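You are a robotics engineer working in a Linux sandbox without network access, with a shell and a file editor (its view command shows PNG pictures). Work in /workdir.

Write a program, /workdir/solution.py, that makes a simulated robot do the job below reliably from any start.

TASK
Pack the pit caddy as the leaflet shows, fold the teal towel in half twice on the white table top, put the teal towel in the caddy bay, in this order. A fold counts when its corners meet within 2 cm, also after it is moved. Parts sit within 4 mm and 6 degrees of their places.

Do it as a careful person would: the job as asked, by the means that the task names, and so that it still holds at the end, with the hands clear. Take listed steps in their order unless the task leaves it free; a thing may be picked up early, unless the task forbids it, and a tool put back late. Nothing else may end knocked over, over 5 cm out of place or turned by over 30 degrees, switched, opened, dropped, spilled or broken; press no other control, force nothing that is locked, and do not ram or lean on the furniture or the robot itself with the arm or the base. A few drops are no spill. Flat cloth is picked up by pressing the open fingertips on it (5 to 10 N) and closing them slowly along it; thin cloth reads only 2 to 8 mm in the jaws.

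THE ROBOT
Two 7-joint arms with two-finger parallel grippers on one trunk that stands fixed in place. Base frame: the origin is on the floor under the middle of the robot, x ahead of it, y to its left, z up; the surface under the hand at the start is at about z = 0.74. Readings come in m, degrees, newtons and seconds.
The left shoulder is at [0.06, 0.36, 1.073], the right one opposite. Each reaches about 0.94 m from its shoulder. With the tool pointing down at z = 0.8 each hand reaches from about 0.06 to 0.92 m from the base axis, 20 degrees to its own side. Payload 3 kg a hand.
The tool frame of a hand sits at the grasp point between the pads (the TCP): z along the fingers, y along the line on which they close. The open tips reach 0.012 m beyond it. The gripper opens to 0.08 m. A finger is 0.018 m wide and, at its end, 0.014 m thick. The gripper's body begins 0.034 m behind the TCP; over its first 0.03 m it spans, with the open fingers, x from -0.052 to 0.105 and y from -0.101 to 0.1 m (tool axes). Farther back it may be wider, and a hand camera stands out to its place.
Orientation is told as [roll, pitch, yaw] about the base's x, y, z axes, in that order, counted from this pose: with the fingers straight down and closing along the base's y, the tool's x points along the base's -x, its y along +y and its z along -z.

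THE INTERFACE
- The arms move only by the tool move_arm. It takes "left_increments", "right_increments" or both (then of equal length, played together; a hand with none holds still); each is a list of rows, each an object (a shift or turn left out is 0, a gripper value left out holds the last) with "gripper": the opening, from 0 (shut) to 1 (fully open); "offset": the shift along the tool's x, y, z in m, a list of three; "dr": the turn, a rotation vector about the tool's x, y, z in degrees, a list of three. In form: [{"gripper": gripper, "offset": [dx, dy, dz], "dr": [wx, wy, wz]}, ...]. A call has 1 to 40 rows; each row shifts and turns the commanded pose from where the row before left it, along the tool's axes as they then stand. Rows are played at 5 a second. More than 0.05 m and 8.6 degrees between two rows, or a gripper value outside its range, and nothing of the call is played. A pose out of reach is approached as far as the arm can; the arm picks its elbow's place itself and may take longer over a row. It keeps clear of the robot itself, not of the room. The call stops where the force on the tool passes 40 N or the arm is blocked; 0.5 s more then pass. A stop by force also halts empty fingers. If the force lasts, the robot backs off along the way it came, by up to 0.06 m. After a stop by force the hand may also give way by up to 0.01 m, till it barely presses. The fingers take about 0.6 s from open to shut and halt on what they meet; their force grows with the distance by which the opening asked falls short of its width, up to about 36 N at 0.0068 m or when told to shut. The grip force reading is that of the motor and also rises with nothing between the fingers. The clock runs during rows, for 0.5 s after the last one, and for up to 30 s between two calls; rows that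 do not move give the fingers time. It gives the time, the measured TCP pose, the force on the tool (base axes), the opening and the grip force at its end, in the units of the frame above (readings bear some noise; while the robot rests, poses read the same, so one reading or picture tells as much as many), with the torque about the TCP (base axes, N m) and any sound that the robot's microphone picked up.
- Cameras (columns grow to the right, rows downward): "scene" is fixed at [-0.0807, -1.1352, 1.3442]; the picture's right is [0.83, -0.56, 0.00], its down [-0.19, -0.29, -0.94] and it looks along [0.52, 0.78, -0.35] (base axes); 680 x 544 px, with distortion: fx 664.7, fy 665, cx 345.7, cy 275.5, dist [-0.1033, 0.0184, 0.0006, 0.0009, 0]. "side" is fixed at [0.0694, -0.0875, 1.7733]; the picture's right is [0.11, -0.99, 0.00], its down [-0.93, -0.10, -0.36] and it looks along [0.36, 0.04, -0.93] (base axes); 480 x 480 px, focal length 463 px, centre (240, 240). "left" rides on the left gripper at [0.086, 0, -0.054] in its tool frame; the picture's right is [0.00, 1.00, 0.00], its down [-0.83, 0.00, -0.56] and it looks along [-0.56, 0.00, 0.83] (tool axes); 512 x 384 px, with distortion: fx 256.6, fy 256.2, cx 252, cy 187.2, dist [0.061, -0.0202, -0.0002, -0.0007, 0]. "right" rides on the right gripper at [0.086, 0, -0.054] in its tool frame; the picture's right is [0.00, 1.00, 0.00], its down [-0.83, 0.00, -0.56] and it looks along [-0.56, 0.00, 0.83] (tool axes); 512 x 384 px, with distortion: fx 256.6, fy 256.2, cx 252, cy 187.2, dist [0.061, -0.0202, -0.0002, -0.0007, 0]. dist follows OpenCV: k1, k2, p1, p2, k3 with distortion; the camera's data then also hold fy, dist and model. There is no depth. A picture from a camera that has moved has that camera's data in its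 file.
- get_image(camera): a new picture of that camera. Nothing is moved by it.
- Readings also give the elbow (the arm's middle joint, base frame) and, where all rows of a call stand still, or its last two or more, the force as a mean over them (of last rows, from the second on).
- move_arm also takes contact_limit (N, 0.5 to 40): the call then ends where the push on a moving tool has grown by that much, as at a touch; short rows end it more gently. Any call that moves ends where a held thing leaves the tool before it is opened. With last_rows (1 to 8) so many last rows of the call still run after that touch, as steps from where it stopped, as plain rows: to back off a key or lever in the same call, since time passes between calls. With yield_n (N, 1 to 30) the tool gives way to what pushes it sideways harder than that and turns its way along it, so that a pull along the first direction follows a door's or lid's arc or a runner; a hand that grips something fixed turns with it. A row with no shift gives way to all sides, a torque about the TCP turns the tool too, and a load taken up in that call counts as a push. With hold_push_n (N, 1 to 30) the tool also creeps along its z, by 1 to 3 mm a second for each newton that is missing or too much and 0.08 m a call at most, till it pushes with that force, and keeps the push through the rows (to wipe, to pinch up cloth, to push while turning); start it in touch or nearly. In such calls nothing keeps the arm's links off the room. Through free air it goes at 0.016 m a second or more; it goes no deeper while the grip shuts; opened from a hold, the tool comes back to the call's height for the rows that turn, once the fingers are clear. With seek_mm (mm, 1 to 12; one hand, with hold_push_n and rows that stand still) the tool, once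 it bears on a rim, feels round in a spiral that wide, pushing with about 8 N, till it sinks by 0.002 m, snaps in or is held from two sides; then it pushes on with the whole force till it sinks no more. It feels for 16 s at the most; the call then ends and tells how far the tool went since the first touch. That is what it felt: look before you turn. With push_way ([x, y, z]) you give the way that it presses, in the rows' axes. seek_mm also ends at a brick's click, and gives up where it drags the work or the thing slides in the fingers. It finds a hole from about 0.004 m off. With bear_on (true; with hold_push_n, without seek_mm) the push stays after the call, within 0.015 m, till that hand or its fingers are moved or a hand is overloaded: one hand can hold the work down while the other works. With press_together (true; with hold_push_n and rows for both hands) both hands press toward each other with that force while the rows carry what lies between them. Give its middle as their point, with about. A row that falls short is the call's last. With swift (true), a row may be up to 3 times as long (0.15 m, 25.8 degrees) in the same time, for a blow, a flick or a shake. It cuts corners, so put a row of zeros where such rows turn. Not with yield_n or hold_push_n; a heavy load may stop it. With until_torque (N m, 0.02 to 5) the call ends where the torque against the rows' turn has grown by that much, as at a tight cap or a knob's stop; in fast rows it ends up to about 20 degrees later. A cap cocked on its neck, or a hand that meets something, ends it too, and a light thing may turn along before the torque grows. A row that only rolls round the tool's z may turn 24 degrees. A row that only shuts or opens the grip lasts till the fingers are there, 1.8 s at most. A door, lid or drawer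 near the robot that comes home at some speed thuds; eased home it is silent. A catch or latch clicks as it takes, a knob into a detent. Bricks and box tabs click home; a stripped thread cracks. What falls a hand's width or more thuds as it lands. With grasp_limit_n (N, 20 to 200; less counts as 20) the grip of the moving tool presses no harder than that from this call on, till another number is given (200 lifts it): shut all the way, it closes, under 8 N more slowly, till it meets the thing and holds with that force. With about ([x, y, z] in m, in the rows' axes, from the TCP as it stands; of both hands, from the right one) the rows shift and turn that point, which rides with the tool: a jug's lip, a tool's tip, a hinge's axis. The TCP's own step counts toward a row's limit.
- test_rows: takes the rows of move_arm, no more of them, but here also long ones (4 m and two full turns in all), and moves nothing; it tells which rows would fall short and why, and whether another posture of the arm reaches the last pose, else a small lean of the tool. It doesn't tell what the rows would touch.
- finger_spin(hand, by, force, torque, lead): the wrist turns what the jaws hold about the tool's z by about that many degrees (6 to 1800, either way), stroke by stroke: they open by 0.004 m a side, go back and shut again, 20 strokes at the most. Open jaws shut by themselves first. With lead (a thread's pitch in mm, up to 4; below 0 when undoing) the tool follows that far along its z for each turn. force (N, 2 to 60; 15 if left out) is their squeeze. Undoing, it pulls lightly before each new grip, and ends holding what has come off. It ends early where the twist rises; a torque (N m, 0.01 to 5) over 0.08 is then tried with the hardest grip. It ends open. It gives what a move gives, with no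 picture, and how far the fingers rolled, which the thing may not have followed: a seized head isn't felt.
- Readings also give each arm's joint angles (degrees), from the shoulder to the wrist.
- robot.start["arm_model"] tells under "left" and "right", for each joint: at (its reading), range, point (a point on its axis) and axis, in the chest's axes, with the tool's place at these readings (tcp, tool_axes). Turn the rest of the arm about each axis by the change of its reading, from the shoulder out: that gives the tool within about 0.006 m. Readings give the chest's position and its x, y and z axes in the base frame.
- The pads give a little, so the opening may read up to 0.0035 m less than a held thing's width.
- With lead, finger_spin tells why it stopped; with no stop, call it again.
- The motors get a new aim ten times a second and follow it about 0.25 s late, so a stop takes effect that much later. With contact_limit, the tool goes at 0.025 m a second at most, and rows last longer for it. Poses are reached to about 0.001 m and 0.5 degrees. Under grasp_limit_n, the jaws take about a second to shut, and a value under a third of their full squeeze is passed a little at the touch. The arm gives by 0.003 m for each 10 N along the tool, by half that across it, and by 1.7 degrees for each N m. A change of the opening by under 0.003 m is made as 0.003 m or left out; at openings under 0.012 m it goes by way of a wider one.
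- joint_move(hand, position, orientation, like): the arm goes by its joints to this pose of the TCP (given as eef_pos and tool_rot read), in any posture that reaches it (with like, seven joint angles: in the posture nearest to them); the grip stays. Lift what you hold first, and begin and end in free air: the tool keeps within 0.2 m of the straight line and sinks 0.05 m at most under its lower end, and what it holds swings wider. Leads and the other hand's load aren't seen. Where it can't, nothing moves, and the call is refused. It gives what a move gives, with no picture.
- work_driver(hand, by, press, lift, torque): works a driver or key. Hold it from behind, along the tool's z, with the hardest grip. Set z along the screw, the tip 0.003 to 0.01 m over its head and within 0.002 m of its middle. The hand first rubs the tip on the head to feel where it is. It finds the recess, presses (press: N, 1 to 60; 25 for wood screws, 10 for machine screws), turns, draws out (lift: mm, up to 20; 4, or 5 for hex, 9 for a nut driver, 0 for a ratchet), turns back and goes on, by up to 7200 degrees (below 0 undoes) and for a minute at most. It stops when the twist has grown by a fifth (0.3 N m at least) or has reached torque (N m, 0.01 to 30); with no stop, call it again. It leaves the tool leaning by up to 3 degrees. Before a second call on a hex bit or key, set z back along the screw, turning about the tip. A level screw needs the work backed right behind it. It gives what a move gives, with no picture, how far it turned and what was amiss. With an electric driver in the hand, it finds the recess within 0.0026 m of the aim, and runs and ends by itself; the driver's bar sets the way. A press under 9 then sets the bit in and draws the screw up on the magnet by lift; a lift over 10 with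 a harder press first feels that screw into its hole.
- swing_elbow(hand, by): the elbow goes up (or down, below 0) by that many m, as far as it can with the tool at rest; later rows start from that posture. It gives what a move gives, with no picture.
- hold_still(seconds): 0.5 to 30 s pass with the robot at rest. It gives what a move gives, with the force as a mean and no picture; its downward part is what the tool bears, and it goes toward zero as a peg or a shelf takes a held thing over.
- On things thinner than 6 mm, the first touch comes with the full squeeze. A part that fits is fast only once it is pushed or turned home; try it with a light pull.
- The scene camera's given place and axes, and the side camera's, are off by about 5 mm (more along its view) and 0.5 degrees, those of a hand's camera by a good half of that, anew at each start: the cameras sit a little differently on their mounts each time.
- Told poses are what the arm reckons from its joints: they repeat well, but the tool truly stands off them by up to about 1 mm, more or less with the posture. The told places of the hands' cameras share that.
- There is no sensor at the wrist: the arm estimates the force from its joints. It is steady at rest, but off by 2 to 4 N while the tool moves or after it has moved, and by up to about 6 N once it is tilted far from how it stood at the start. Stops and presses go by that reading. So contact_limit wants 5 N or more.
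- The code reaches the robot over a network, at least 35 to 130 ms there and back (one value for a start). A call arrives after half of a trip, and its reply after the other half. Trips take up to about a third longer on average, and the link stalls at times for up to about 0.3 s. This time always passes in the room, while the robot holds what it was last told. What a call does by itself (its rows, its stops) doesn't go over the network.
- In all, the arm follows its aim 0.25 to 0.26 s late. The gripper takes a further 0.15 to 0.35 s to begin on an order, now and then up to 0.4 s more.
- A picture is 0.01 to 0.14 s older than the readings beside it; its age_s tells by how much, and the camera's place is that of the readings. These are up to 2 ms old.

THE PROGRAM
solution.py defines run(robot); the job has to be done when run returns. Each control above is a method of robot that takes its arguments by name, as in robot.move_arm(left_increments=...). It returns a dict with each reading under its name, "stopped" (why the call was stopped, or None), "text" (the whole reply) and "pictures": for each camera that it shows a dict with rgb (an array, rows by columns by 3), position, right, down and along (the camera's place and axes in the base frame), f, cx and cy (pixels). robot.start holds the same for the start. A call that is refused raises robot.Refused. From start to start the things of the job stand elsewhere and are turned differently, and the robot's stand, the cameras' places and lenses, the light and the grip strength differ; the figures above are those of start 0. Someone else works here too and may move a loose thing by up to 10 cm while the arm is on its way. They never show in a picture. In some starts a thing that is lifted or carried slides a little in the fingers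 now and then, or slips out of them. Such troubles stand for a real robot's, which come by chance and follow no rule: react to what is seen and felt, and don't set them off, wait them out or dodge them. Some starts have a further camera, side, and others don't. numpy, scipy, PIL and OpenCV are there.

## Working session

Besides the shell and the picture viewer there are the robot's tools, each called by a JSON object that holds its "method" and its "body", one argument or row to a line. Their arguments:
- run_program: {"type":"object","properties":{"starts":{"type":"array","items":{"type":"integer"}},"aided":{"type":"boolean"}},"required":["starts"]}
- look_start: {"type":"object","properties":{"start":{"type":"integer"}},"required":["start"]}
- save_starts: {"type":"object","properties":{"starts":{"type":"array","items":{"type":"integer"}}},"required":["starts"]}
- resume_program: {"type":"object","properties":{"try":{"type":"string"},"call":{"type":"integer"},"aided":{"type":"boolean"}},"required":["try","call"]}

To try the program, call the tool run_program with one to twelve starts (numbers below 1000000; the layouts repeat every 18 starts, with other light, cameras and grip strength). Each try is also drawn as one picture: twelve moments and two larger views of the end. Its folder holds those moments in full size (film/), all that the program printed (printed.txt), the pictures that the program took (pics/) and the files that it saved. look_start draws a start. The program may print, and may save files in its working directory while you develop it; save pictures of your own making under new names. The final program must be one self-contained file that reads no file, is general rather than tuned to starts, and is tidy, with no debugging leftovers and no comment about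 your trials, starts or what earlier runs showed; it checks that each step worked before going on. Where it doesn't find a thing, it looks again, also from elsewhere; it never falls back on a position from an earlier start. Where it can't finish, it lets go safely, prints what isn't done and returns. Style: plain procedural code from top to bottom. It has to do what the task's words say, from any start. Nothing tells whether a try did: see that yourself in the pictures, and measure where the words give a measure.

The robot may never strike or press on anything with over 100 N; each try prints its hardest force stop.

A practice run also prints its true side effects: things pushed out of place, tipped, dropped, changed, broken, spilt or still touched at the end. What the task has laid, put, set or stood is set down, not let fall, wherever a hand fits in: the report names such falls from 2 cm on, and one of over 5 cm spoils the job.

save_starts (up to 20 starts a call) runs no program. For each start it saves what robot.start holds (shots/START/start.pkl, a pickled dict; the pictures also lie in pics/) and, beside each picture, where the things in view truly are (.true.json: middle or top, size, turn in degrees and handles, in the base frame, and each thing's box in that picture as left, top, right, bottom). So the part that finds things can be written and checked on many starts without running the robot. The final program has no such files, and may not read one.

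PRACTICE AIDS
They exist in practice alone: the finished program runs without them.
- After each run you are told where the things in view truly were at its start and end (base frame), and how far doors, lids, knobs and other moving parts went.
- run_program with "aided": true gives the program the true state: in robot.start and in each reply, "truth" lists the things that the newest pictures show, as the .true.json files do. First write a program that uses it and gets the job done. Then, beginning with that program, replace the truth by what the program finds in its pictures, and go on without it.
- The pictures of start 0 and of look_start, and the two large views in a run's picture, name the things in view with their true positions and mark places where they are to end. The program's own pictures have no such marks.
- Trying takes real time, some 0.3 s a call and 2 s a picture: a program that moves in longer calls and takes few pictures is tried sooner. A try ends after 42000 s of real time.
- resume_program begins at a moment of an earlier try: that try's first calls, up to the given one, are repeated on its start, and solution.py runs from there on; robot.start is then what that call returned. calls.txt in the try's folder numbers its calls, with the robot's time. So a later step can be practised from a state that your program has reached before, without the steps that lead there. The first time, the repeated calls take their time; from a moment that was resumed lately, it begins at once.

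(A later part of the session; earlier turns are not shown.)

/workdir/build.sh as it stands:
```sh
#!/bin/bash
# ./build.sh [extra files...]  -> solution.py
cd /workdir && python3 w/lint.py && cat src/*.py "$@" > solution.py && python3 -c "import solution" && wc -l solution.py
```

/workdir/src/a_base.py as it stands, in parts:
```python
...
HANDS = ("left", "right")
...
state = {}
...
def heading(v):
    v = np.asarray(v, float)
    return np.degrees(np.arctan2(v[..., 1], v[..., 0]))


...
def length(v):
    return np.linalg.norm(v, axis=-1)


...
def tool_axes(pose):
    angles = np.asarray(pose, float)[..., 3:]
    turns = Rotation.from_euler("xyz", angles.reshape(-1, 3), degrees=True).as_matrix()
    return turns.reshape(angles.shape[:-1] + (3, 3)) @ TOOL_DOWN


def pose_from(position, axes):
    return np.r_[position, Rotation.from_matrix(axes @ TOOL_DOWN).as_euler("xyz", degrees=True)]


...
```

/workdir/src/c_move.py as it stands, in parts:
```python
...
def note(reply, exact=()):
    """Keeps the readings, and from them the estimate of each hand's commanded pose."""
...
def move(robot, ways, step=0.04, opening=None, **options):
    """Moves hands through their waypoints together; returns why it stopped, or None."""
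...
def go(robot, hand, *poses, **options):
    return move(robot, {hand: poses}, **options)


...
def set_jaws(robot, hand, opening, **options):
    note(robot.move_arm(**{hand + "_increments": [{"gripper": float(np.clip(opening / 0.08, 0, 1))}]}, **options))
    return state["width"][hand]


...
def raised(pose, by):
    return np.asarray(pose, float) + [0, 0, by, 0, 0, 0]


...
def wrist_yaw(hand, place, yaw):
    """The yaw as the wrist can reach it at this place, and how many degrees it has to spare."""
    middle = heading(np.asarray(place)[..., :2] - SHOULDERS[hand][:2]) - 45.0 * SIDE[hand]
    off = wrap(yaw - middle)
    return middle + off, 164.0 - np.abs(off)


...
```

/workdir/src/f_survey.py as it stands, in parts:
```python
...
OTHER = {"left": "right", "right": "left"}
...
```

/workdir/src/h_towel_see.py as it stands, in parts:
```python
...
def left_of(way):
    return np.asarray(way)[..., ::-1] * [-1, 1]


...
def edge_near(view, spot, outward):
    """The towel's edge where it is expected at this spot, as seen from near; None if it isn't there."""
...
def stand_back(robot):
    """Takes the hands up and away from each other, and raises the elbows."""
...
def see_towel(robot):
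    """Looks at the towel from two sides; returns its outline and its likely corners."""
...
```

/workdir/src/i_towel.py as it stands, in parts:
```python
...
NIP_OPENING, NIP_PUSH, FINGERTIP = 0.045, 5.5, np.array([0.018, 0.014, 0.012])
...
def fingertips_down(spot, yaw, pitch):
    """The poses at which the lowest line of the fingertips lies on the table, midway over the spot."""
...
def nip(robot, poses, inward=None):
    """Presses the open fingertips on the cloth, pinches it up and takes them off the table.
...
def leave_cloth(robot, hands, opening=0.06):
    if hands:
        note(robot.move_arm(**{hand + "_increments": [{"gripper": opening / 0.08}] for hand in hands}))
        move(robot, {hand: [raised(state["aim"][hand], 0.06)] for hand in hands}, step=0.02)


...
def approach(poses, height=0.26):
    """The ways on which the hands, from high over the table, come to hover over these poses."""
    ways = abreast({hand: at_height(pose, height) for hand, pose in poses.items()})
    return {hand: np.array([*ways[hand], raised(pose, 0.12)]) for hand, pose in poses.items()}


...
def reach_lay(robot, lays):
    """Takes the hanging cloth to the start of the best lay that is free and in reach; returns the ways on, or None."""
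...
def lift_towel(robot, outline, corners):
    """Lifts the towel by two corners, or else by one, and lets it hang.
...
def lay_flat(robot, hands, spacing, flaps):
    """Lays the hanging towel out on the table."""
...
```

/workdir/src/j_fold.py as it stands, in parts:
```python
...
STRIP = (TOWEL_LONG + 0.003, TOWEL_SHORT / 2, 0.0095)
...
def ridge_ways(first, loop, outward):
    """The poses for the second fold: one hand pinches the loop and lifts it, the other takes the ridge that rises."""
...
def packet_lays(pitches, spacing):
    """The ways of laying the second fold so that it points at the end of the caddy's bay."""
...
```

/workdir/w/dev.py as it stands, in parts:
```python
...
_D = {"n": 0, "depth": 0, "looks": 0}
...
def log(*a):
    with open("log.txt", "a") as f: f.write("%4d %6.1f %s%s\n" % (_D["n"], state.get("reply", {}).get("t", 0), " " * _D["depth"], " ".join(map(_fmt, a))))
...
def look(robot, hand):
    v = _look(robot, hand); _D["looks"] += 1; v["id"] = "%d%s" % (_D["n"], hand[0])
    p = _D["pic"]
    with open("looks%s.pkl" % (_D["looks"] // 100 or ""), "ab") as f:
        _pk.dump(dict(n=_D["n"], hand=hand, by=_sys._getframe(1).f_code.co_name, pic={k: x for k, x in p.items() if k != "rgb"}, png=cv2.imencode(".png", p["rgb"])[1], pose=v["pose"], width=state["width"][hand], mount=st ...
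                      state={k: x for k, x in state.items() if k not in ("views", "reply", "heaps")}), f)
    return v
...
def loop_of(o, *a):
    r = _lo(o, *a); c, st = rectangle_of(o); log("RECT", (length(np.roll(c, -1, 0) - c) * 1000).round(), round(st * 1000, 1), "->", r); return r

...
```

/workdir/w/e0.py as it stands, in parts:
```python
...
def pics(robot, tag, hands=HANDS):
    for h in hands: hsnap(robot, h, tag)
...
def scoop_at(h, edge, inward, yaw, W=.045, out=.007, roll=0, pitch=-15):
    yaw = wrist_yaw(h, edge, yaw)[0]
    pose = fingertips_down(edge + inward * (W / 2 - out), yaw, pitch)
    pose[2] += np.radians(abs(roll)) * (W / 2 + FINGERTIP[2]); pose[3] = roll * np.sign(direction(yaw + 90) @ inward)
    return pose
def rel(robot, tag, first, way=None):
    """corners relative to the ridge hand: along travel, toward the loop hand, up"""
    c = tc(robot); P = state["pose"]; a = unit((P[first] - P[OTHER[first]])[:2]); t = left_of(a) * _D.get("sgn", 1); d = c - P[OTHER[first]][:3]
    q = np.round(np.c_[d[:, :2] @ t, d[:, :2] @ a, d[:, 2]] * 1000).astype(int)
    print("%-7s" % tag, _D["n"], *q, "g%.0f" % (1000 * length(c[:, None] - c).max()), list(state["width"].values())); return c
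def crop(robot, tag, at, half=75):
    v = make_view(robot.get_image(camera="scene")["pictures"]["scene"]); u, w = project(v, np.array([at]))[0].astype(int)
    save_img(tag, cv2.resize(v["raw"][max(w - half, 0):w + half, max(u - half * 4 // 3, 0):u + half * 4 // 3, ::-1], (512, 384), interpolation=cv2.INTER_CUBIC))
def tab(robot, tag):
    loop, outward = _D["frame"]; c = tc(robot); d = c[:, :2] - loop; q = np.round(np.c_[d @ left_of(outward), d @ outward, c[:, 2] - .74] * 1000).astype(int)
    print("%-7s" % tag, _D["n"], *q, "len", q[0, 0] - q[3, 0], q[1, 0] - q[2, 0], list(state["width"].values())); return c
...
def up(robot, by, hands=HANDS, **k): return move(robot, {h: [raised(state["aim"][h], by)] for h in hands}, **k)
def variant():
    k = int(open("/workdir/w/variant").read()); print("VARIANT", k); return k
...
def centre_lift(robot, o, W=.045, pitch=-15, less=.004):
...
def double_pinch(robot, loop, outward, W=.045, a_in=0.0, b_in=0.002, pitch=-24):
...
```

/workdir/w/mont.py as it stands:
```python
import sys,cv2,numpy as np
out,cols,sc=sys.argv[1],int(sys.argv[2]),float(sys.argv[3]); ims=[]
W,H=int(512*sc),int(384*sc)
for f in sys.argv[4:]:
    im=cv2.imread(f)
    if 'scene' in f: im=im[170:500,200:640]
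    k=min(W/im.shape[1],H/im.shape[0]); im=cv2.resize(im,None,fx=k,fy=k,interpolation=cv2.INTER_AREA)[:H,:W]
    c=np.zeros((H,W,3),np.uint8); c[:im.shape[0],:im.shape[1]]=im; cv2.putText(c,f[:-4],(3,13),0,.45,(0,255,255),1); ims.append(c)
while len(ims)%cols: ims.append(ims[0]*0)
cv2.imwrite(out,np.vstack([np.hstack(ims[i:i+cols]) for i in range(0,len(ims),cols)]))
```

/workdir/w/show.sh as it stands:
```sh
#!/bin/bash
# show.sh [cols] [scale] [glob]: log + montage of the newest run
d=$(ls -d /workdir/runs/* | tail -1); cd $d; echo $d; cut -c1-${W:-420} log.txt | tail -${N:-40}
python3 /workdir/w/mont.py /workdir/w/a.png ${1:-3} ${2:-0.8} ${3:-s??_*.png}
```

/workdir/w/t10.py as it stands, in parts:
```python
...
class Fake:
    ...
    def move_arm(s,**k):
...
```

View /workdir/w/a.png

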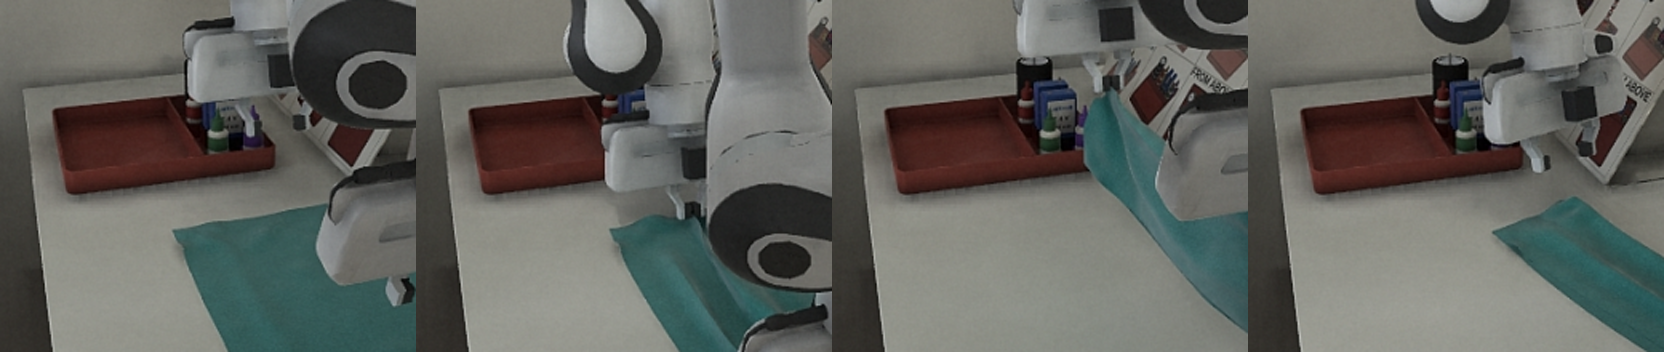

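```bash
cd /workdir; cat > w/e1.py <<'E'
CKPT = 174
def experiment(robot):
    state.update(way=state["_way"], folds=1, released=[np.array([.31, .11]), np.array([.4, -.28])])
    for k in range(9):
        o, cs = see_towel(robot)
        if state["folds"] == 0 and centre_lift(robot, o, less=.010): continue
        if state["folds"] == 1:
            s = k and loop_of(o, state["way"], STRIP[0], .148, .015)
            if s: print("STRIP AT", _D["n"]); return double_pinch(robot, *s)
            for c in cs: c["score"] *= 1 if c["inward"] @ state["way"] > 0 else .2
        hands, spacing, flaps = lift_towel(robot, o, cs)
        if hands: lay_flat(robot, hands, min(spacing, .388), flaps)
E
./build.sh w/dev.py w/exp.py w/e0.py w/e1.py | tail -1
```

```text
2492 solution.py
```

{"method": "resume_program", "body": {
  "try": "074_start27",
  "call": 560,
  "aided": true
}}

```text
start 27: the program ran to its end; ended at 1332 s after 257 calls; force stops 1, the hardest at 40 N; side effects: none; picture: runs/085_start27/film.png
truly, at the start (base frame, m): white dish wheel middle [0.271, 0.147, 0.752], turned -86.0 degrees; white dish wheel middle [0.394, 0.13, 0.752], turned -109.0 degrees; white dish wheel middle [0.595, 0.062, 0.752], turned -1.0 degrees; white dish wheel middle [0.485, 0.068, 0.752], turned -14.0 degrees; red oil bottle middle [0.324, 0.05, 0.784], turned 107.0 degrees; yellow oil bottle middle [0.343, -0.082, 0.784], turned -135.0 degrees; green oil bottle middle [0.599, 0.227, 0.784], turned -31.0 degrees; purple oil bottle middle [0.398, 0.052, 0.784], turned -70.0 degrees; short race pack middle [0.519, -0.044, 0.788], turned -52.0 degrees; short race pack middle [0.424, -0.026, 0.788], turned -128.0 degrees; teal towel middle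 [0.687, -0.143, 0.761], its own corners [[0.659, -0.113, 0.741], [0.605, -0.196, 0.743], [0.79, -0.18, 0.741], [0.752, -0.027, 0.754]], 25% lying open; white table top top [0.55, -0.1, 0.74], turned -90.0 degrees; caddy bay top [0.358, 0.33, 0.744], turned -90.0 degrees; pit caddy middle [0.41, 0.33, 0.799], turned -90.0 degrees; leaflet middle [0.736, 0.327, 0.873], turned -90.0 degrees
truly, at the end (base frame, m): white dish wheel middle [0.503, 0.417, 0.806], turned -85.0 degrees; white dish wheel middle [0.503, 0.418, 0.831], turned 103.0 degrees; white dish wheel middle [0.503, 0.418, 0.781], turned 159.0 degrees; white dish wheel middle [0.503, 0.418, 0.756], turned -143.0 degrees; red oil bottle middle [0.477, 0.358, 0.788], turned 37.0 degrees; yellow oil bottle middle [0.529, 0.358, 0.788], turned 171.0 degrees; green oil bottle middle [0.478, 0.228, 0.788], turned -1.0 degrees; purple oil bottle middle [0.529, 0.228, 0.788], turned -104.0 degrees; short race pack middle [0.503, 0.272, 0.792], turned -90.0 degrees; short race pack middle [0.503, 0.314, 0.792], turned -90.0 degrees; teal towel middle [0.634, -0.125, 0.746], its own corners [[0.594, -0.362, 0.741], [0.79, -0.186, 0.768], [0.565, 0.104, 0.741], [0.636, -0.112, 0.742]], 53% lying open; white table top top [0.55, -0.1, 0.74], turned -90.0 degrees; caddy bay top [0.357, 0.33, 0.744], turned -90.0 degrees; pit caddy middle [0.409, 0.33, 0.799], turned -90.0 degrees; leaflet middle [0.736, 0.327, 0.873], turned -90.0 degrees; yellow club t-shirt middle [0.425, -0.458, 0.776], its own corners (two of the hem, then the upper outer ends) [[0.346, -0.458, 0.742], [0.417, -0.447, 0.742], [0.472, -0.55, 0.741], [0.37, -0.375, 0.741]], the middle of its top edge [0.506, -0.47, 0.745], 19% lying open
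flat 44 1-0 [237   0  -1] 2-3 [273 -10   4] 3-0 [ -5 395  -1] z [2 1 5 1] [0.0451, 0.0451]
moved [ 39.  12. -16.  23.] (-15, -15)
hang 53 1-0 [ 1 -1 -4] 2-3 [  8  -6 -33] 3-0 [ -9 393  11] z [56 52 34 67] [0.0028, 0.0017]
CENTRE 60 1-0 [-10  -3   0] 2-3 [-29  -6  -2] 3-0 [ -2 393  -8] z [11 11  1  3] [0.0602, 0.0599]
```

```bash
cd /workdir; N=0 w/show.sh 5 0.62
```

```text
/workdir/runs/085_start27
```

View /workdir/w/a.png

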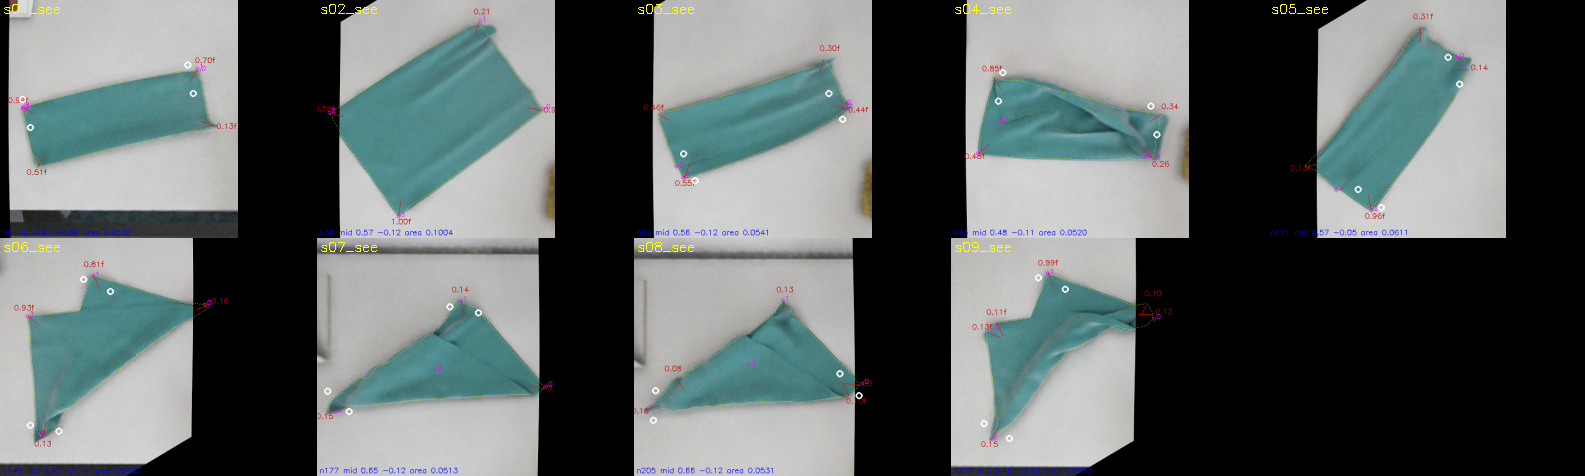

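```bash
cd /workdir; awk '$1>=37 && $1<=60' runs/085_start27/log.txt | cut -c1-300 | grep -v SWING; python3 -c "
import re,numpy as np
for r in ('082','084','085'):
  L=open('runs/%s_start27/log.txt'%r).read().splitlines()
  for i,l in enumerate(L):
    if 'TC flat' in l:
      c=np.array(re.search(r'\[(.*?)\]',l)[1].split(),float).reshape(4,3)
      n=[x for x in L[i:] if ' nip ' in x][0]; P=[np.array(x.split(),float) for x in re.findall(r'\[(.*?)\]',n)]
      print(r,l[:5],[np.round(1000*np.sort(np.linalg.norm(c[:,:2]-p[:2],axis=1))[:2]) for p in P], [np.argsort(np.linalg.norm(c[:,:2]-p[:2],axis=1))[:2] for p in P])
"
```

```text
  38  928.5 TRUE [ 0.587 -0.354  0.742  0.779 -0.215  0.741  0.579  0.115  0.745  0.352 -0.037  0.741] [0.237 0.386 0.273 0.395 0.469 0.463]
  38  928.5 clean_edge -> [[ 0.3546 -0.0379], [ 0.5827 -0.3531]] 
  39  928.5 in_reach -> True 
  42  932.8 edge_near view42l [0.4579 0.0369] [-0.5862  0.8101] -> [0.4558 0.0397] 
  42  932.8 edge_near view42l [ 0.3722 -0.0622] [-0.8101 -0.5862] -> [ 0.3706 -0.0633] 
  43  932.8 edge_near view43r [ 0.686  -0.2784] [ 0.5862 -0.8101] -> [ 0.6878 -0.2808] 
  43  932.8 edge_near view43r [ 0.5651 -0.3288] [-0.8101 -0.5862] -> [ 0.568  -0.3268] 
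  44  932.8 TC flat [ 0.587 -0.354  0.742  0.779 -0.215  0.741  0.579  0.115  0.745  0.352 -0.037  0.741] {left:[  0.4684   0.0227   0.8739  -0.025  -14.925  -54.0827],right:[  0.6757  -0.2642   0.8741   0.05   -15.025  125.9423]}
  46  934.6  move None [] [l, [0.4648 0.0245 0.7587], [-0.2  0.7 -0.3], 0.0451] [r, [ 0.6791 -0.2652  0.7593], [-0.2  1.5 -2.1], 0.0451]
  47  936.3  move None [] [l, [0.4649 0.0251 0.756 ], [0.3 0.7 3.2], 0.0028, [-0.02 -0.14 -0.1 ], [ -0.3 -14.9 -54.2]] [r, [ 0.6803 -0.265   0.7551], [-2.2  1.5  5.5], 0.0034, [-0.17 -0.16 -0.04], [ -0.1 -14.6 125.7]]
  48  946.1 nip  {left:[  0.465    0.0247   0.7539   0.     -15.     -54.1102],right:[  0.6795  -0.2651   0.7539   0.     -15.     125.8898]} -> True {left:0.0028,right:0.0028} 
  51  948.7  STOP stopped in row 4 (right hand): touch; the commanded pose now lies on the row's line, as far along as the tool got [] [l, [0.4603 0.0305 0.9249], [ 0.  -1.4 -0.4], 0.0028] [r, [ 0.6835 -0.2713  0.925 ], [-0.7 -1.  -0.6], 0.0017]
  52  950.9 pull_taut  0.389 -> 0.3675 
  53  950.9 TC hang [ 0.685 -0.273  0.796  0.686 -0.273  0.792  0.458  0.04   0.774  0.448  0.04   0.807] {left:[  0.4625   0.0273   0.9247  -0.3    -14.9    -54.125 ],right:[  0.681   -0.2681   0.925   -0.075  -14.9    125.8   ]}
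  54  950.9  in_reach -> True 
  56  954.7 reach_lay -> {left:arr(3, 6),right:arr(3, 6)} [0.9397 0.342 ] [  0.38   0.     0.9    0.02 -15.08 -69.95] [  0.5   -0.34   0.9   -0.02 -15.   109.95] 
  60  961.5 TC CENTRE [ 0.59  -0.323  0.751  0.582 -0.329  0.751  0.429  0.031  0.741  0.454  0.046  0.743] {left:[  0.5568   0.0659   0.8254   0.     -15.1734 -70.0594],right:[  0.6826  -0.279    0.8255   0.0578 -15.     109.9422]}
082   37  [array([134., 138.]), array([113., 134.])] [array([3, 2]), array([1, 0])]
082   89  [array([128., 134.]), array([132., 137.])] [array([3, 2]), array([1, 0])]
082  183  [array([107., 138.]), array([ 98., 134.])] [array([2, 3]), array([1, 0])]
084   37  [array([127., 144.]), array([124., 128.])] [array([3, 2]), array([1, 0])]
085   44  [array([129., 145.]), array([111., 128.])] [array([3, 2]), array([1, 0])]
```

```bash
cd /workdir/runs/083_start27; python3 -c "
import cv2,numpy as np
a=cv2.imread('s02_at_right.png')[230:384,90:420]; b=cv2.imread('s09_left_left.png')[110:264,0:330]; c=cv2.imread('s05_hang_right.png')[70:280,150:315]; d=cv2.imread('s04_hang_left.png')[0:270,170:382]
f=lambda x,s: cv2.resize(np.uint8(np.clip((x[:,:,1].astype(float)-10)*2.2,0,255)),s,interpolation=cv2.INTER_CUBIC)
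cv2.imwrite('/workdir/w/a.png',np.hstack([np.vstack([f(a,(990,462)),f(b,(990,462))]),f(c,(726,924))]))"
```

```text
(no output)
```

View /workdir/w/a.png

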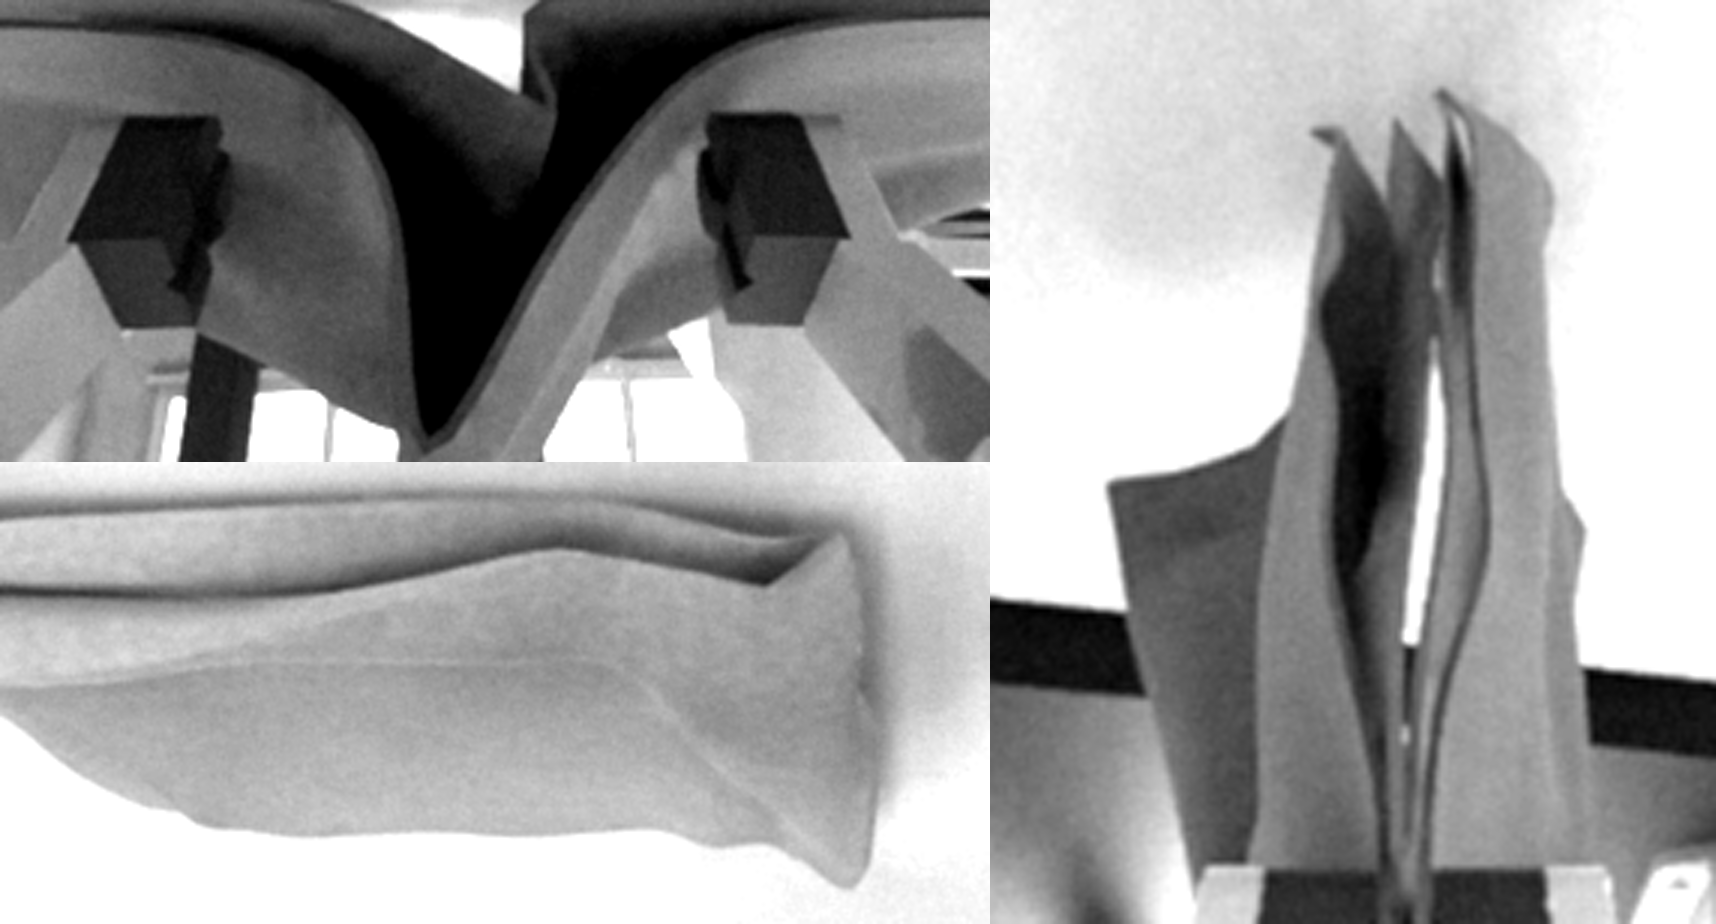

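```bash
cd /workdir
cat > w/e1.py <<'E'
CKPT = 174
def experiment(robot):
    k = variant(); LIFT, TIPS, GAP, DOWN, SLOPE = [(.065, .032, .014, .016, 14), (.07, .03, .06, 14)][k]; OPEN = .06
    loop, outward, first = np.array([0.3575, -0.086]), np.array([-0.9767, -0.2148]), "left"; second = OTHER[first]; _D["frame"] = loop, outward
    out = np.r_[outward, 0, 0, 0, 0]
    stand_back(robot); ways = ridge_ways(first, loop, outward)
    move(robot, approach({h: raised(w[0], 0 if h == first else -.1) for h, w in ways.items()}, .17), opening=NIP_OPENING)
    loop = edge_near(look(robot, first), loop, outward); _D["frame"] = loop, outward; tab(robot, "strip")
    pinch = ridge_ways(first, loop, outward)[first][0]
    take = raised(fingertips_down(loop - .105 * outward, wrist_yaw(second, loop, heading(outward))[0], -28), TIPS)
    nip(robot, {first: pinch}); tab(robot, "pinch"); pics(robot, "pinch", [first])
    go(robot, first, pinch + [0, 0, LIFT, 0, -8, 0], step=.01); tab(robot, "lifted")
    print(go(robot, second, raised(take, .05) - .05 * out, take - .035 * out, step=.025, opening=OPEN)); pics(robot, "ridge", [second])
    print(go(robot, second, take, step=.02)); pics(robot, "at", [second])
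    note(robot.move_arm(**{second + "_increments": [{"gripper": float(w / .08)} for w in np.linspace(OPEN, GAP, 5)[1:]]})); tab(robot, "half"); pics(robot, "half", [second])
    up(robot, -DOWN, [second], step=.004); tab(robot, "down"); pics(robot, "down", [second])
    set_jaws(robot, second, 0); tab(robot, "grip"); pics(robot, "grip", [second])
    pivot, pose = state["aim"][first], state["aim"][second]
    tilt = Rotation.from_rotvec(np.r_[left_of(outward), 0] * SLOPE, degrees=True).as_matrix()
    level = pose_from(pivot[:3] + tilt @ (pose[:3] - pivot[:3]), tilt @ tool_axes(pose)); level[5] = pose[5]
    print(move(robot, {first: [raised(pivot, 0.16)], second: [raised(level, 0.16)]}, step=0.015), pivot.round(3), level.round(3))
    aims = state["aim"]; rel(robot, "hang", first); pics(robot, "hang", [second])
    w = reach_lay(robot, packet_lays([[aims[hand][4]] for hand in HANDS], length((aims["left"] - aims["right"])[:2]))); rel(robot, "start", first)
    move(robot, w, step=.014); crop(robot, "sweep", state["aim"][first][:3] - [0, .06, .04])
    leave_cloth(robot, HANDS); rel(robot, "left", first); pics(robot, "left")
E
echo 0 > w/variant; ./build.sh w/dev.py w/exp.py w/e0.py w/e1.py | tail -1
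```

```text
2505 solution.py
```

{"method": "resume_program", "body": {
  "try": "074_start27",
  "call": 560,
  "aided": true
}}

```text
start 27: the program ran to its end; ended at 905 s after 42 calls; force stops 0; side effects: none; picture: runs/086_start27/film.png
truly, at the start (base frame, m): white dish wheel middle [0.271, 0.147, 0.752], turned -86.0 degrees; white dish wheel middle [0.394, 0.13, 0.752], turned -109.0 degrees; white dish wheel middle [0.595, 0.062, 0.752], turned -1.0 degrees; white dish wheel middle [0.485, 0.068, 0.752], turned -14.0 degrees; red oil bottle middle [0.324, 0.05, 0.784], turned 107.0 degrees; yellow oil bottle middle [0.343, -0.082, 0.784], turned -135.0 degrees; green oil bottle middle [0.599, 0.227, 0.784], turned -31.0 degrees; purple oil bottle middle [0.398, 0.052, 0.784], turned -70.0 degrees; short race pack middle [0.519, -0.044, 0.788], turned -52.0 degrees; short race pack middle [0.424, -0.026, 0.788], turned -128.0 degrees; teal towel middle [0.687, -0.143, 0.761], its own corners [[0.659, -0.113, 0.741], [0.605, -0.196, 0.743], [0.79, -0.18, 0.741], [0.752, -0.027, 0.754]], 25% lying open; white table top top [0.55, -0.1, 0.74], turned -90.0 degrees; caddy bay top [0.358, 0.33, 0.744], turned -90.0 degrees; pit caddy middle [0.41, 0.33, 0.799], turned -90.0 degrees; leaflet middle [0.736, 0.327, 0.873], turned -90.0 degrees
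truly, at the end (base frame, m): white dish wheel middle [0.503, 0.417, 0.806], turned -85.0 degrees; white dish wheel middle [0.503, 0.418, 0.831], turned 103.0 degrees; white dish wheel middle [0.503, 0.418, 0.781], turned 159.0 degrees; white dish wheel middle [0.503, 0.418, 0.756], turned -143.0 degrees; red oil bottle middle [0.477, 0.358, 0.788], turned 37.0 degrees; yellow oil bottle middle [0.529, 0.358, 0.788], turned 171.0 degrees; green oil bottle middle [0.478, 0.228, 0.788], turned -1.0 degrees; purple oil bottle middle [0.529, 0.228, 0.788], turned -104.0 degrees; short race pack middle [0.503, 0.272, 0.792], turned -90.0 degrees; short race pack middle [0.503, 0.314, 0.792], turned -90.0 degrees; teal towel middle [0.324, -0.067, 0.748], its own corners [[0.209, -0.161, 0.733], [0.437, -0.144, 0.741], [0.427, -0.144, 0.741], [0.276, -0.14, 0.741]], 34% lying open; white table top top [0.55, -0.1, 0.74], turned -90.0 degrees; caddy bay top [0.357, 0.33, 0.744], turned -90.0 degrees; pit caddy middle [0.409, 0.33, 0.799], turned -90.0 degrees; leaflet middle [0.736, 0.327, 0.873], turned -90.0 degrees
VARIANT 0
strip   7 [ 199 -117    1] [ 196 -122    1] [-195 -121   10] [-196 -118    1] len 395 391 [0.0451, 0.0451]
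pinch   12 [ 196 -104    1] [ 191 -108    1] [-185 -104   11] [-193 -106    3] len 389 376 [0.002, 0.0451]
lifted  15 [180 -96   1] [ 170 -100    2] [-162 -101   11] [-178 -102    4] len 358 332 [0.002, 0.0451]
None
None
half    21 [180 -96   1] [ 170 -100    2] [-162 -101   11] [-178 -102    4] len 358 332 [0.002, 0.014]
down    24 [180 -96   1] [ 170 -100    2] [-160 -102   11] [-178 -102    4] len 358 330 [0.002, 0.014]
grip    27 [178 -96   1] [ 158 -103    1] [-160 -102   11] [-178 -102    4] len 356 318 [0.002, 0.0028]
None [  0.368  -0.084   0.82    0.164 -22.918  12.483] [  0.475  -0.06    0.797  -0.052 -13.999 192.469]
hang    30 [  25  135 -215] [  -1   30 -181] [  -6   41 -180] [ -44  125 -215] g114 [0.002, 0.0028]
start   35 [ -25   97 -210] [ -33   10 -177] [ -33   19 -179] [ -82   93 -210] g102 [0.002, 0.0028]
left    40 [208 181 -96] [153 -40 -88] [155 -31 -88] [176 119 -88] g229 [0.0605, 0.0596]
```

```bash
cd /workdir; N=0 w/show.sh 5 0.7
```

```text
/workdir/runs/086_start27
```

View /workdir/w/a.png

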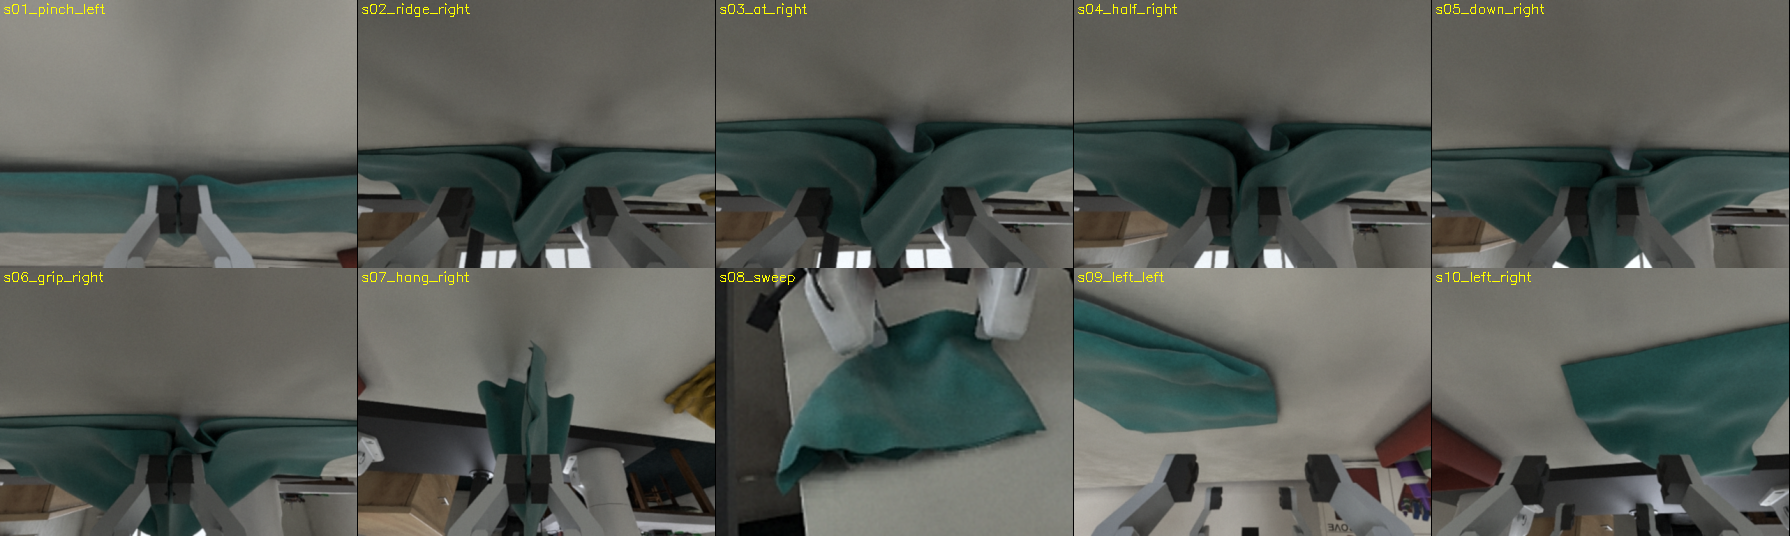

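```bash
cd /workdir; cat > w/e1.py <<'E'
CKPT = 174
def experiment(robot):
    k = variant(); P0, P1, OUT, W = [(-26, -4, .000, .045), (-15, 10, .004, .045)][k]
    loop, outward, first = np.array([0.3575, -0.086]), np.array([-0.9767, -0.2148]), "left"; second = OTHER[first]; _D["frame"] = loop, outward
    out = np.r_[outward, 0, 0, 0, 0]
    stand_back(robot); ways = ridge_ways(first, loop, outward)
    move(robot, approach({h: raised(w[0], 0 if h == first else -.1) for h, w in ways.items()}, .17), opening=W)
    loop = edge_near(look(robot, first), loop, outward); _D["frame"] = loop, outward; tab(robot, "strip")
    pinch = fingertips_down(loop + OUT * outward, wrist_yaw(first, loop, heading(-outward))[0], P0)
    take = raised(fingertips_down(loop - .15 * outward, wrist_yaw(second, loop, heading(outward))[0], -38), .04)
    go(robot, second, take, opening=.08)
    nip(robot, {first: pinch}); tab(robot, "pinch"); pics(robot, "pinch")
    for h, p in ((.025, .5), (.045, 1), (.065, 1), (.085, 1), (.105, 1), (.125, 1)):
        r = go(robot, first, pinch + [0, 0, h, 0, (P1 - P0) * p, 0], step=.01); tab(robot, "h%.0f %s" % (h * 1000, r or "")); pics(robot, "h%.0f" % (h * 1000), [second])
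    pics(robot, "top", [first]); crop(robot, "top", state["aim"][first][:3] - [0, 0, .06])
E
echo 0 > w/variant; ./build.sh w/dev.py w/exp.py w/e0.py w/e1.py | tail -1
```

```text
2495 solution.py
```

{"method": "resume_program", "body": {
  "try": "074_start27",
  "call": 560,
  "aided": true
}}

```text
start 27: the program ran to its end; ended at 894 s after 35 calls; force stops 0; side effects: pit towel is still touched; picture: runs/087_start27/film.png
truly, at the start (base frame, m): white dish wheel middle [0.271, 0.147, 0.752], turned -86.0 degrees; white dish wheel middle [0.394, 0.13, 0.752], turned -109.0 degrees; white dish wheel middle [0.595, 0.062, 0.752], turned -1.0 degrees; white dish wheel middle [0.485, 0.068, 0.752], turned -14.0 degrees; red oil bottle middle [0.324, 0.05, 0.784], turned 107.0 degrees; yellow oil bottle middle [0.343, -0.082, 0.784], turned -135.0 degrees; green oil bottle middle [0.599, 0.227, 0.784], turned -31.0 degrees; purple oil bottle middle [0.398, 0.052, 0.784], turned -70.0 degrees; short race pack middle [0.519, -0.044, 0.788], turned -52.0 degrees; short race pack middle [0.424, -0.026, 0.788], turned -128.0 degrees; teal towel middle [0.687, -0.143, 0.761], its own corners [[0.659, -0.113, 0.741], [0.605, -0.196, 0.743], [0.79, -0.18, 0.741], [0.752, -0.027, 0.754]], 25% lying open; white table top top [0.55, -0.1, 0.74], turned -90.0 degrees; caddy bay top [0.358, 0.33, 0.744], turned -90.0 degrees; pit caddy middle [0.41, 0.33, 0.799], turned -90.0 degrees; leaflet middle [0.736, 0.327, 0.873], turned -90.0 degrees
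truly, at the end (base frame, m): white dish wheel middle [0.503, 0.417, 0.806], turned -85.0 degrees; white dish wheel middle [0.503, 0.418, 0.831], turned 103.0 degrees; white dish wheel middle [0.503, 0.418, 0.781], turned 159.0 degrees; white dish wheel middle [0.503, 0.418, 0.756], turned -143.0 degrees; red oil bottle middle [0.477, 0.358, 0.788], turned 37.0 degrees; yellow oil bottle middle [0.529, 0.358, 0.788], turned 171.0 degrees; green oil bottle middle [0.478, 0.228, 0.788], turned -1.0 degrees; purple oil bottle middle [0.529, 0.228, 0.788], turned -104.0 degrees; short race pack middle [0.503, 0.272, 0.792], turned -90.0 degrees; short race pack middle [0.503, 0.314, 0.792], turned -90.0 degrees; teal towel middle [0.386, -0.081, 0.781], its own corners [[0.448, -0.203, 0.741], [0.45, -0.192, 0.742], [0.423, 0.043, 0.751], [0.422, 0.054, 0.743]], 28% lying open; white table top top [0.55, -0.1, 0.74], turned -90.0 degrees; caddy bay top [0.357, 0.33, 0.744], turned -90.0 degrees; pit caddy middle [0.409, 0.33, 0.799], turned -90.0 degrees; yellow club t-shirt middle [0.425, -0.458, 0.776], its own corners (two of the hem, then the upper outer ends) [[0.346, -0.458, 0.742], [0.417, -0.447, 0.742], [0.472, -0.55, 0.741], [0.37, -0.375, 0.741]], the middle of its top edge [0.506, -0.47, 0.745], 19% lying open; leaflet middle [0.736, 0.327, 0.873], turned -90.0 degrees
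VARIANT 0
strip   7 [ 199 -117    1] [ 196 -122    1] [-195 -121   10] [-196 -118    1] len 395 391 [0.0451, 0.0451]
pinch   13 [ 194 -106    1] [ 185 -110    2] [-182 -107    9] [-192 -106    2] len 386 367 [0.002, 0.0801]
h25     17 [ 191 -103    1] [ 181 -107    2] [-179 -107    9] [-190 -106    3] len 381 360 [0.002, 0.0801]
h45     20 [184 -95   1] [173 -99   2] [-171 -105   11] [-182 -106    3] len 366 344 [0.002, 0.0801]
h65     23 [176 -85   1] [167 -90   2] [-163 -102   11] [-174 -102    3] len 350 330 [0.002, 0.0801]
h85     26 [165 -76   1] [156 -81   2] [-149  -96   11] [-160  -97    3] len 325 305 [0.002, 0.0801]
h105    29 [151 -66   1] [141 -70   2] [-132  -90   11] [-144  -91    3] len 295 273 [0.002, 0.0801]
h125    32 [134 -54   1] [123 -58   2] [-112  -82   11] [-123  -84    3] len 257 235 [0.002, 0.0801]
```

```bash
cd /workdir; N=0 w/show.sh 5 0.7
```

```text
/workdir/runs/087_start27
```

View /workdir/w/a.png

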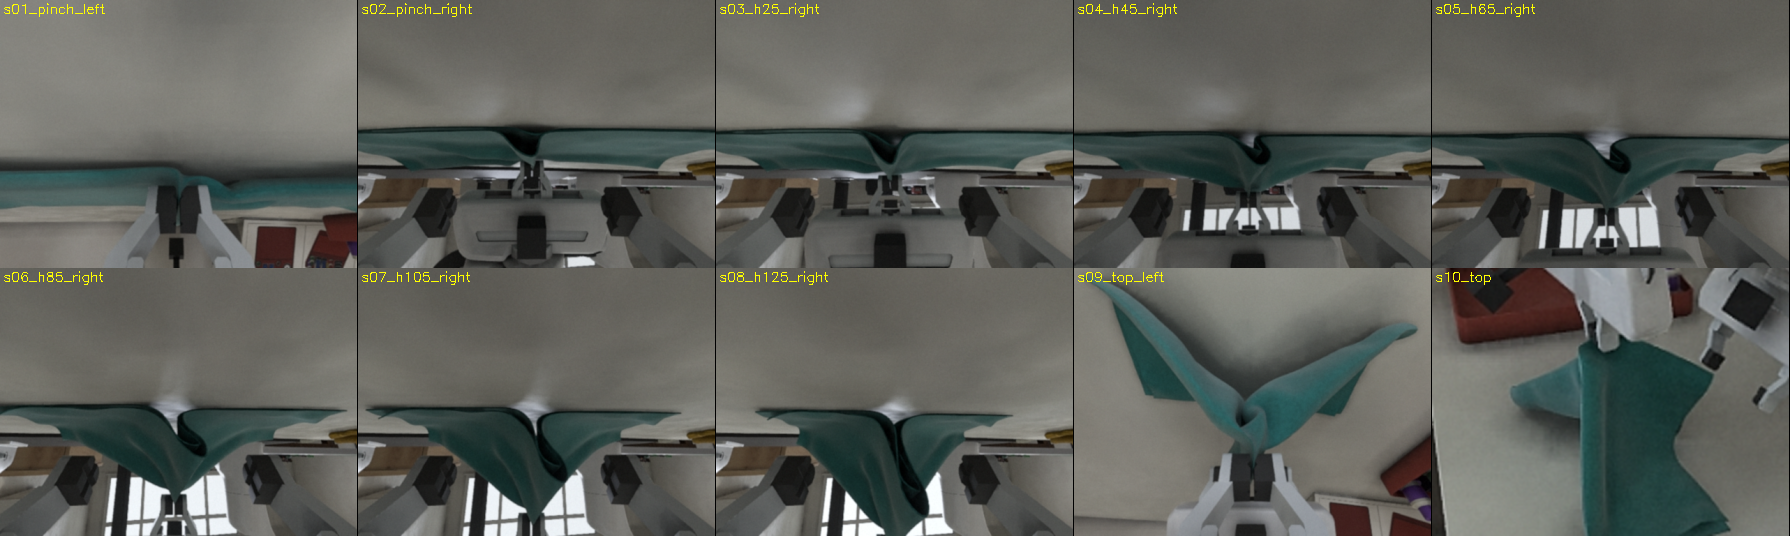

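```bash
cd /workdir; cat > w/e1.py <<'E'
CKPT = 174
def experiment(robot):
    k = variant(); P0, P1, OUT, W = [(-26, -10, .000, .03), (-15, -15, .004, .03)][k]
    loop, outward, first = np.array([0.3575, -0.086]), np.array([-0.9767, -0.2148]), "left"; second = OTHER[first]; _D["frame"] = loop, outward
    out = np.r_[outward, 0, 0, 0, 0]
    stand_back(robot); ways = ridge_ways(first, loop, outward)
    move(robot, approach({h: raised(w[0], 0 if h == first else -.1) for h, w in ways.items()}, .17), opening=W)
    loop = edge_near(look(robot, first), loop, outward); _D["frame"] = loop, outward; tab(robot, "strip")
    pinch = fingertips_down(loop + OUT * outward, wrist_yaw(first, loop, heading(-outward))[0], P0)
    take = raised(fingertips_down(loop - .15 * outward, wrist_yaw(second, loop, heading(outward))[0], -38), .04)
    go(robot, second, take, opening=.08)
    if k == 1: pinch = scoop_at(first, loop, -outward, heading(-outward) - 90, W, .0095, 4); go(robot, first, raised(pinch, .06))
    nip(robot, {first: pinch}, -outward if k == 1 else None); tab(robot, "pinch"); pics(robot, "pinch"); pinch[:2] = state["aim"][first][:2]
    for h, p in ((.045, 1), (.085, 1), (.125, 1), (.16, 1), (.2, 1), (.24, 1)):
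        r = move(robot, {first: [pinch + [0, 0, h, 0, (P1 - P0) * p, 0]], second: [raised(take, max(h - .09, 0))]}, step=.01); tab(robot, "h%.0f %s" % (h * 1000, r or "")); pics(robot, "h%.0f" % (h * 1000), [second])
    pics(robot, "top", [first]); crop(robot, "top", state["aim"][first][:3] - [0, 0, .1])
E
echo 0 > w/variant; ./build.sh w/dev.py w/exp.py w/e0.py w/e1.py | tail -1
```

```text
2496 solution.py
```

{"method": "resume_program", "body": {
  "try": "074_start27",
  "call": 560,
  "aided": true
}}

```text
start 27: the program ran to its end; ended at 893 s after 35 calls; force stops 0; side effects: pit towel is still touched; picture: runs/088_start27/film.png
truly, at the start (base frame, m): white dish wheel middle [0.271, 0.147, 0.752], turned -86.0 degrees; white dish wheel middle [0.394, 0.13, 0.752], turned -109.0 degrees; white dish wheel middle [0.595, 0.062, 0.752], turned -1.0 degrees; white dish wheel middle [0.485, 0.068, 0.752], turned -14.0 degrees; red oil bottle middle [0.324, 0.05, 0.784], turned 107.0 degrees; yellow oil bottle middle [0.343, -0.082, 0.784], turned -135.0 degrees; green oil bottle middle [0.599, 0.227, 0.784], turned -31.0 degrees; purple oil bottle middle [0.398, 0.052, 0.784], turned -70.0 degrees; short race pack middle [0.519, -0.044, 0.788], turned -52.0 degrees; short race pack middle [0.424, -0.026, 0.788], turned -128.0 degrees; teal towel middle [0.687, -0.143, 0.761], its own corners [[0.659, -0.113, 0.741], [0.605, -0.196, 0.743], [0.79, -0.18, 0.741], [0.752, -0.027, 0.754]], 25% lying open; white table top top [0.55, -0.1, 0.74], turned -90.0 degrees; caddy bay top [0.358, 0.33, 0.744], turned -90.0 degrees; pit caddy middle [0.41, 0.33, 0.799], turned -90.0 degrees; leaflet middle [0.736, 0.327, 0.873],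 turned -90.0 degrees
truly, at the end (base frame, m): white dish wheel middle [0.503, 0.417, 0.806], turned -85.0 degrees; white dish wheel middle [0.503, 0.418, 0.831], turned 103.0 degrees; white dish wheel middle [0.503, 0.418, 0.781], turned 159.0 degrees; white dish wheel middle [0.503, 0.418, 0.756], turned -143.0 degrees; red oil bottle middle [0.477, 0.358, 0.788], turned 37.0 degrees; yellow oil bottle middle [0.529, 0.358, 0.788], turned 171.0 degrees; green oil bottle middle [0.478, 0.228, 0.788], turned -1.0 degrees; purple oil bottle middle [0.529, 0.228, 0.788], turned -104.0 degrees; short race pack middle [0.503, 0.272, 0.792], turned -90.0 degrees; short race pack middle [0.503, 0.314, 0.792], turned -90.0 degrees; teal towel middle [0.378, -0.085, 0.87], its own corners [[0.342, -0.091, 0.757], [0.377, -0.085, 0.767], [0.399, -0.065, 0.771], [0.376, -0.077, 0.751]], 9% lying open; white table top top [0.55, -0.1, 0.74], turned -90.0 degrees; caddy bay top [0.357, 0.33, 0.744], turned -90.0 degrees; pit caddy middle [0.409, 0.33, 0.799], turned -90.0 degrees; yellow club t-shirt middle [0.425, -0.458, 0.776], its own corners (two of the hem, then the upper outer ends) [[0.346, -0.458, 0.742], [0.417, -0.447, 0.742], [0.472, -0.55, 0.741], [0.37, -0.375, 0.741]], the middle of its top edge [0.506, -0.47, 0.745], 19% lying open
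VARIANT 0
strip   7 [ 199 -117    1] [ 196 -122    1] [-195 -121   10] [-196 -118    1] len 395 391 [0.0297, 0.03]
pinch   13 [ 196 -109    1] [ 189 -113    2] [-182 -107    8] [-192 -104    2] len 388 371 [0.0067, 0.0801]
h45     17 [ 186 -103    1] [ 177 -108    2] [-175 -107   10] [-185 -107    3] len 371 352 [0.0067, 0.0801]
h85     20 [168 -88   1] [159 -93   2] [-154 -101   10] [-164 -101    3] len 332 313 [0.0067, 0.0801]
h125    23 [133 -69   1] [123 -74   2] [-120  -89   10] [-131  -89    3] len 264 243 [0.0067, 0.0801]
h160    26 [ 95 -48   1] [ 85 -52   2] [-81 -78   8] [-91 -79   1] len 186 166 [0.0067, 0.0801]
h200    29 [38  5  1] [ 37 -18   1] [-16 -56   7] [-35 -50   1] len 73 53 [0.0067, 0.0801]
h240    32 [ 4 27 17] [ 7 -9 28] [ -6 -35  31] [ 0 -9 11] len 4 13 [0.0067, 0.0801]
```

```bash
cd /workdir; N=0 w/show.sh 5 0.62; cp w/a.png w/b.png; echo 1 > w/variant
```

```text
/workdir/runs/088_start27
```

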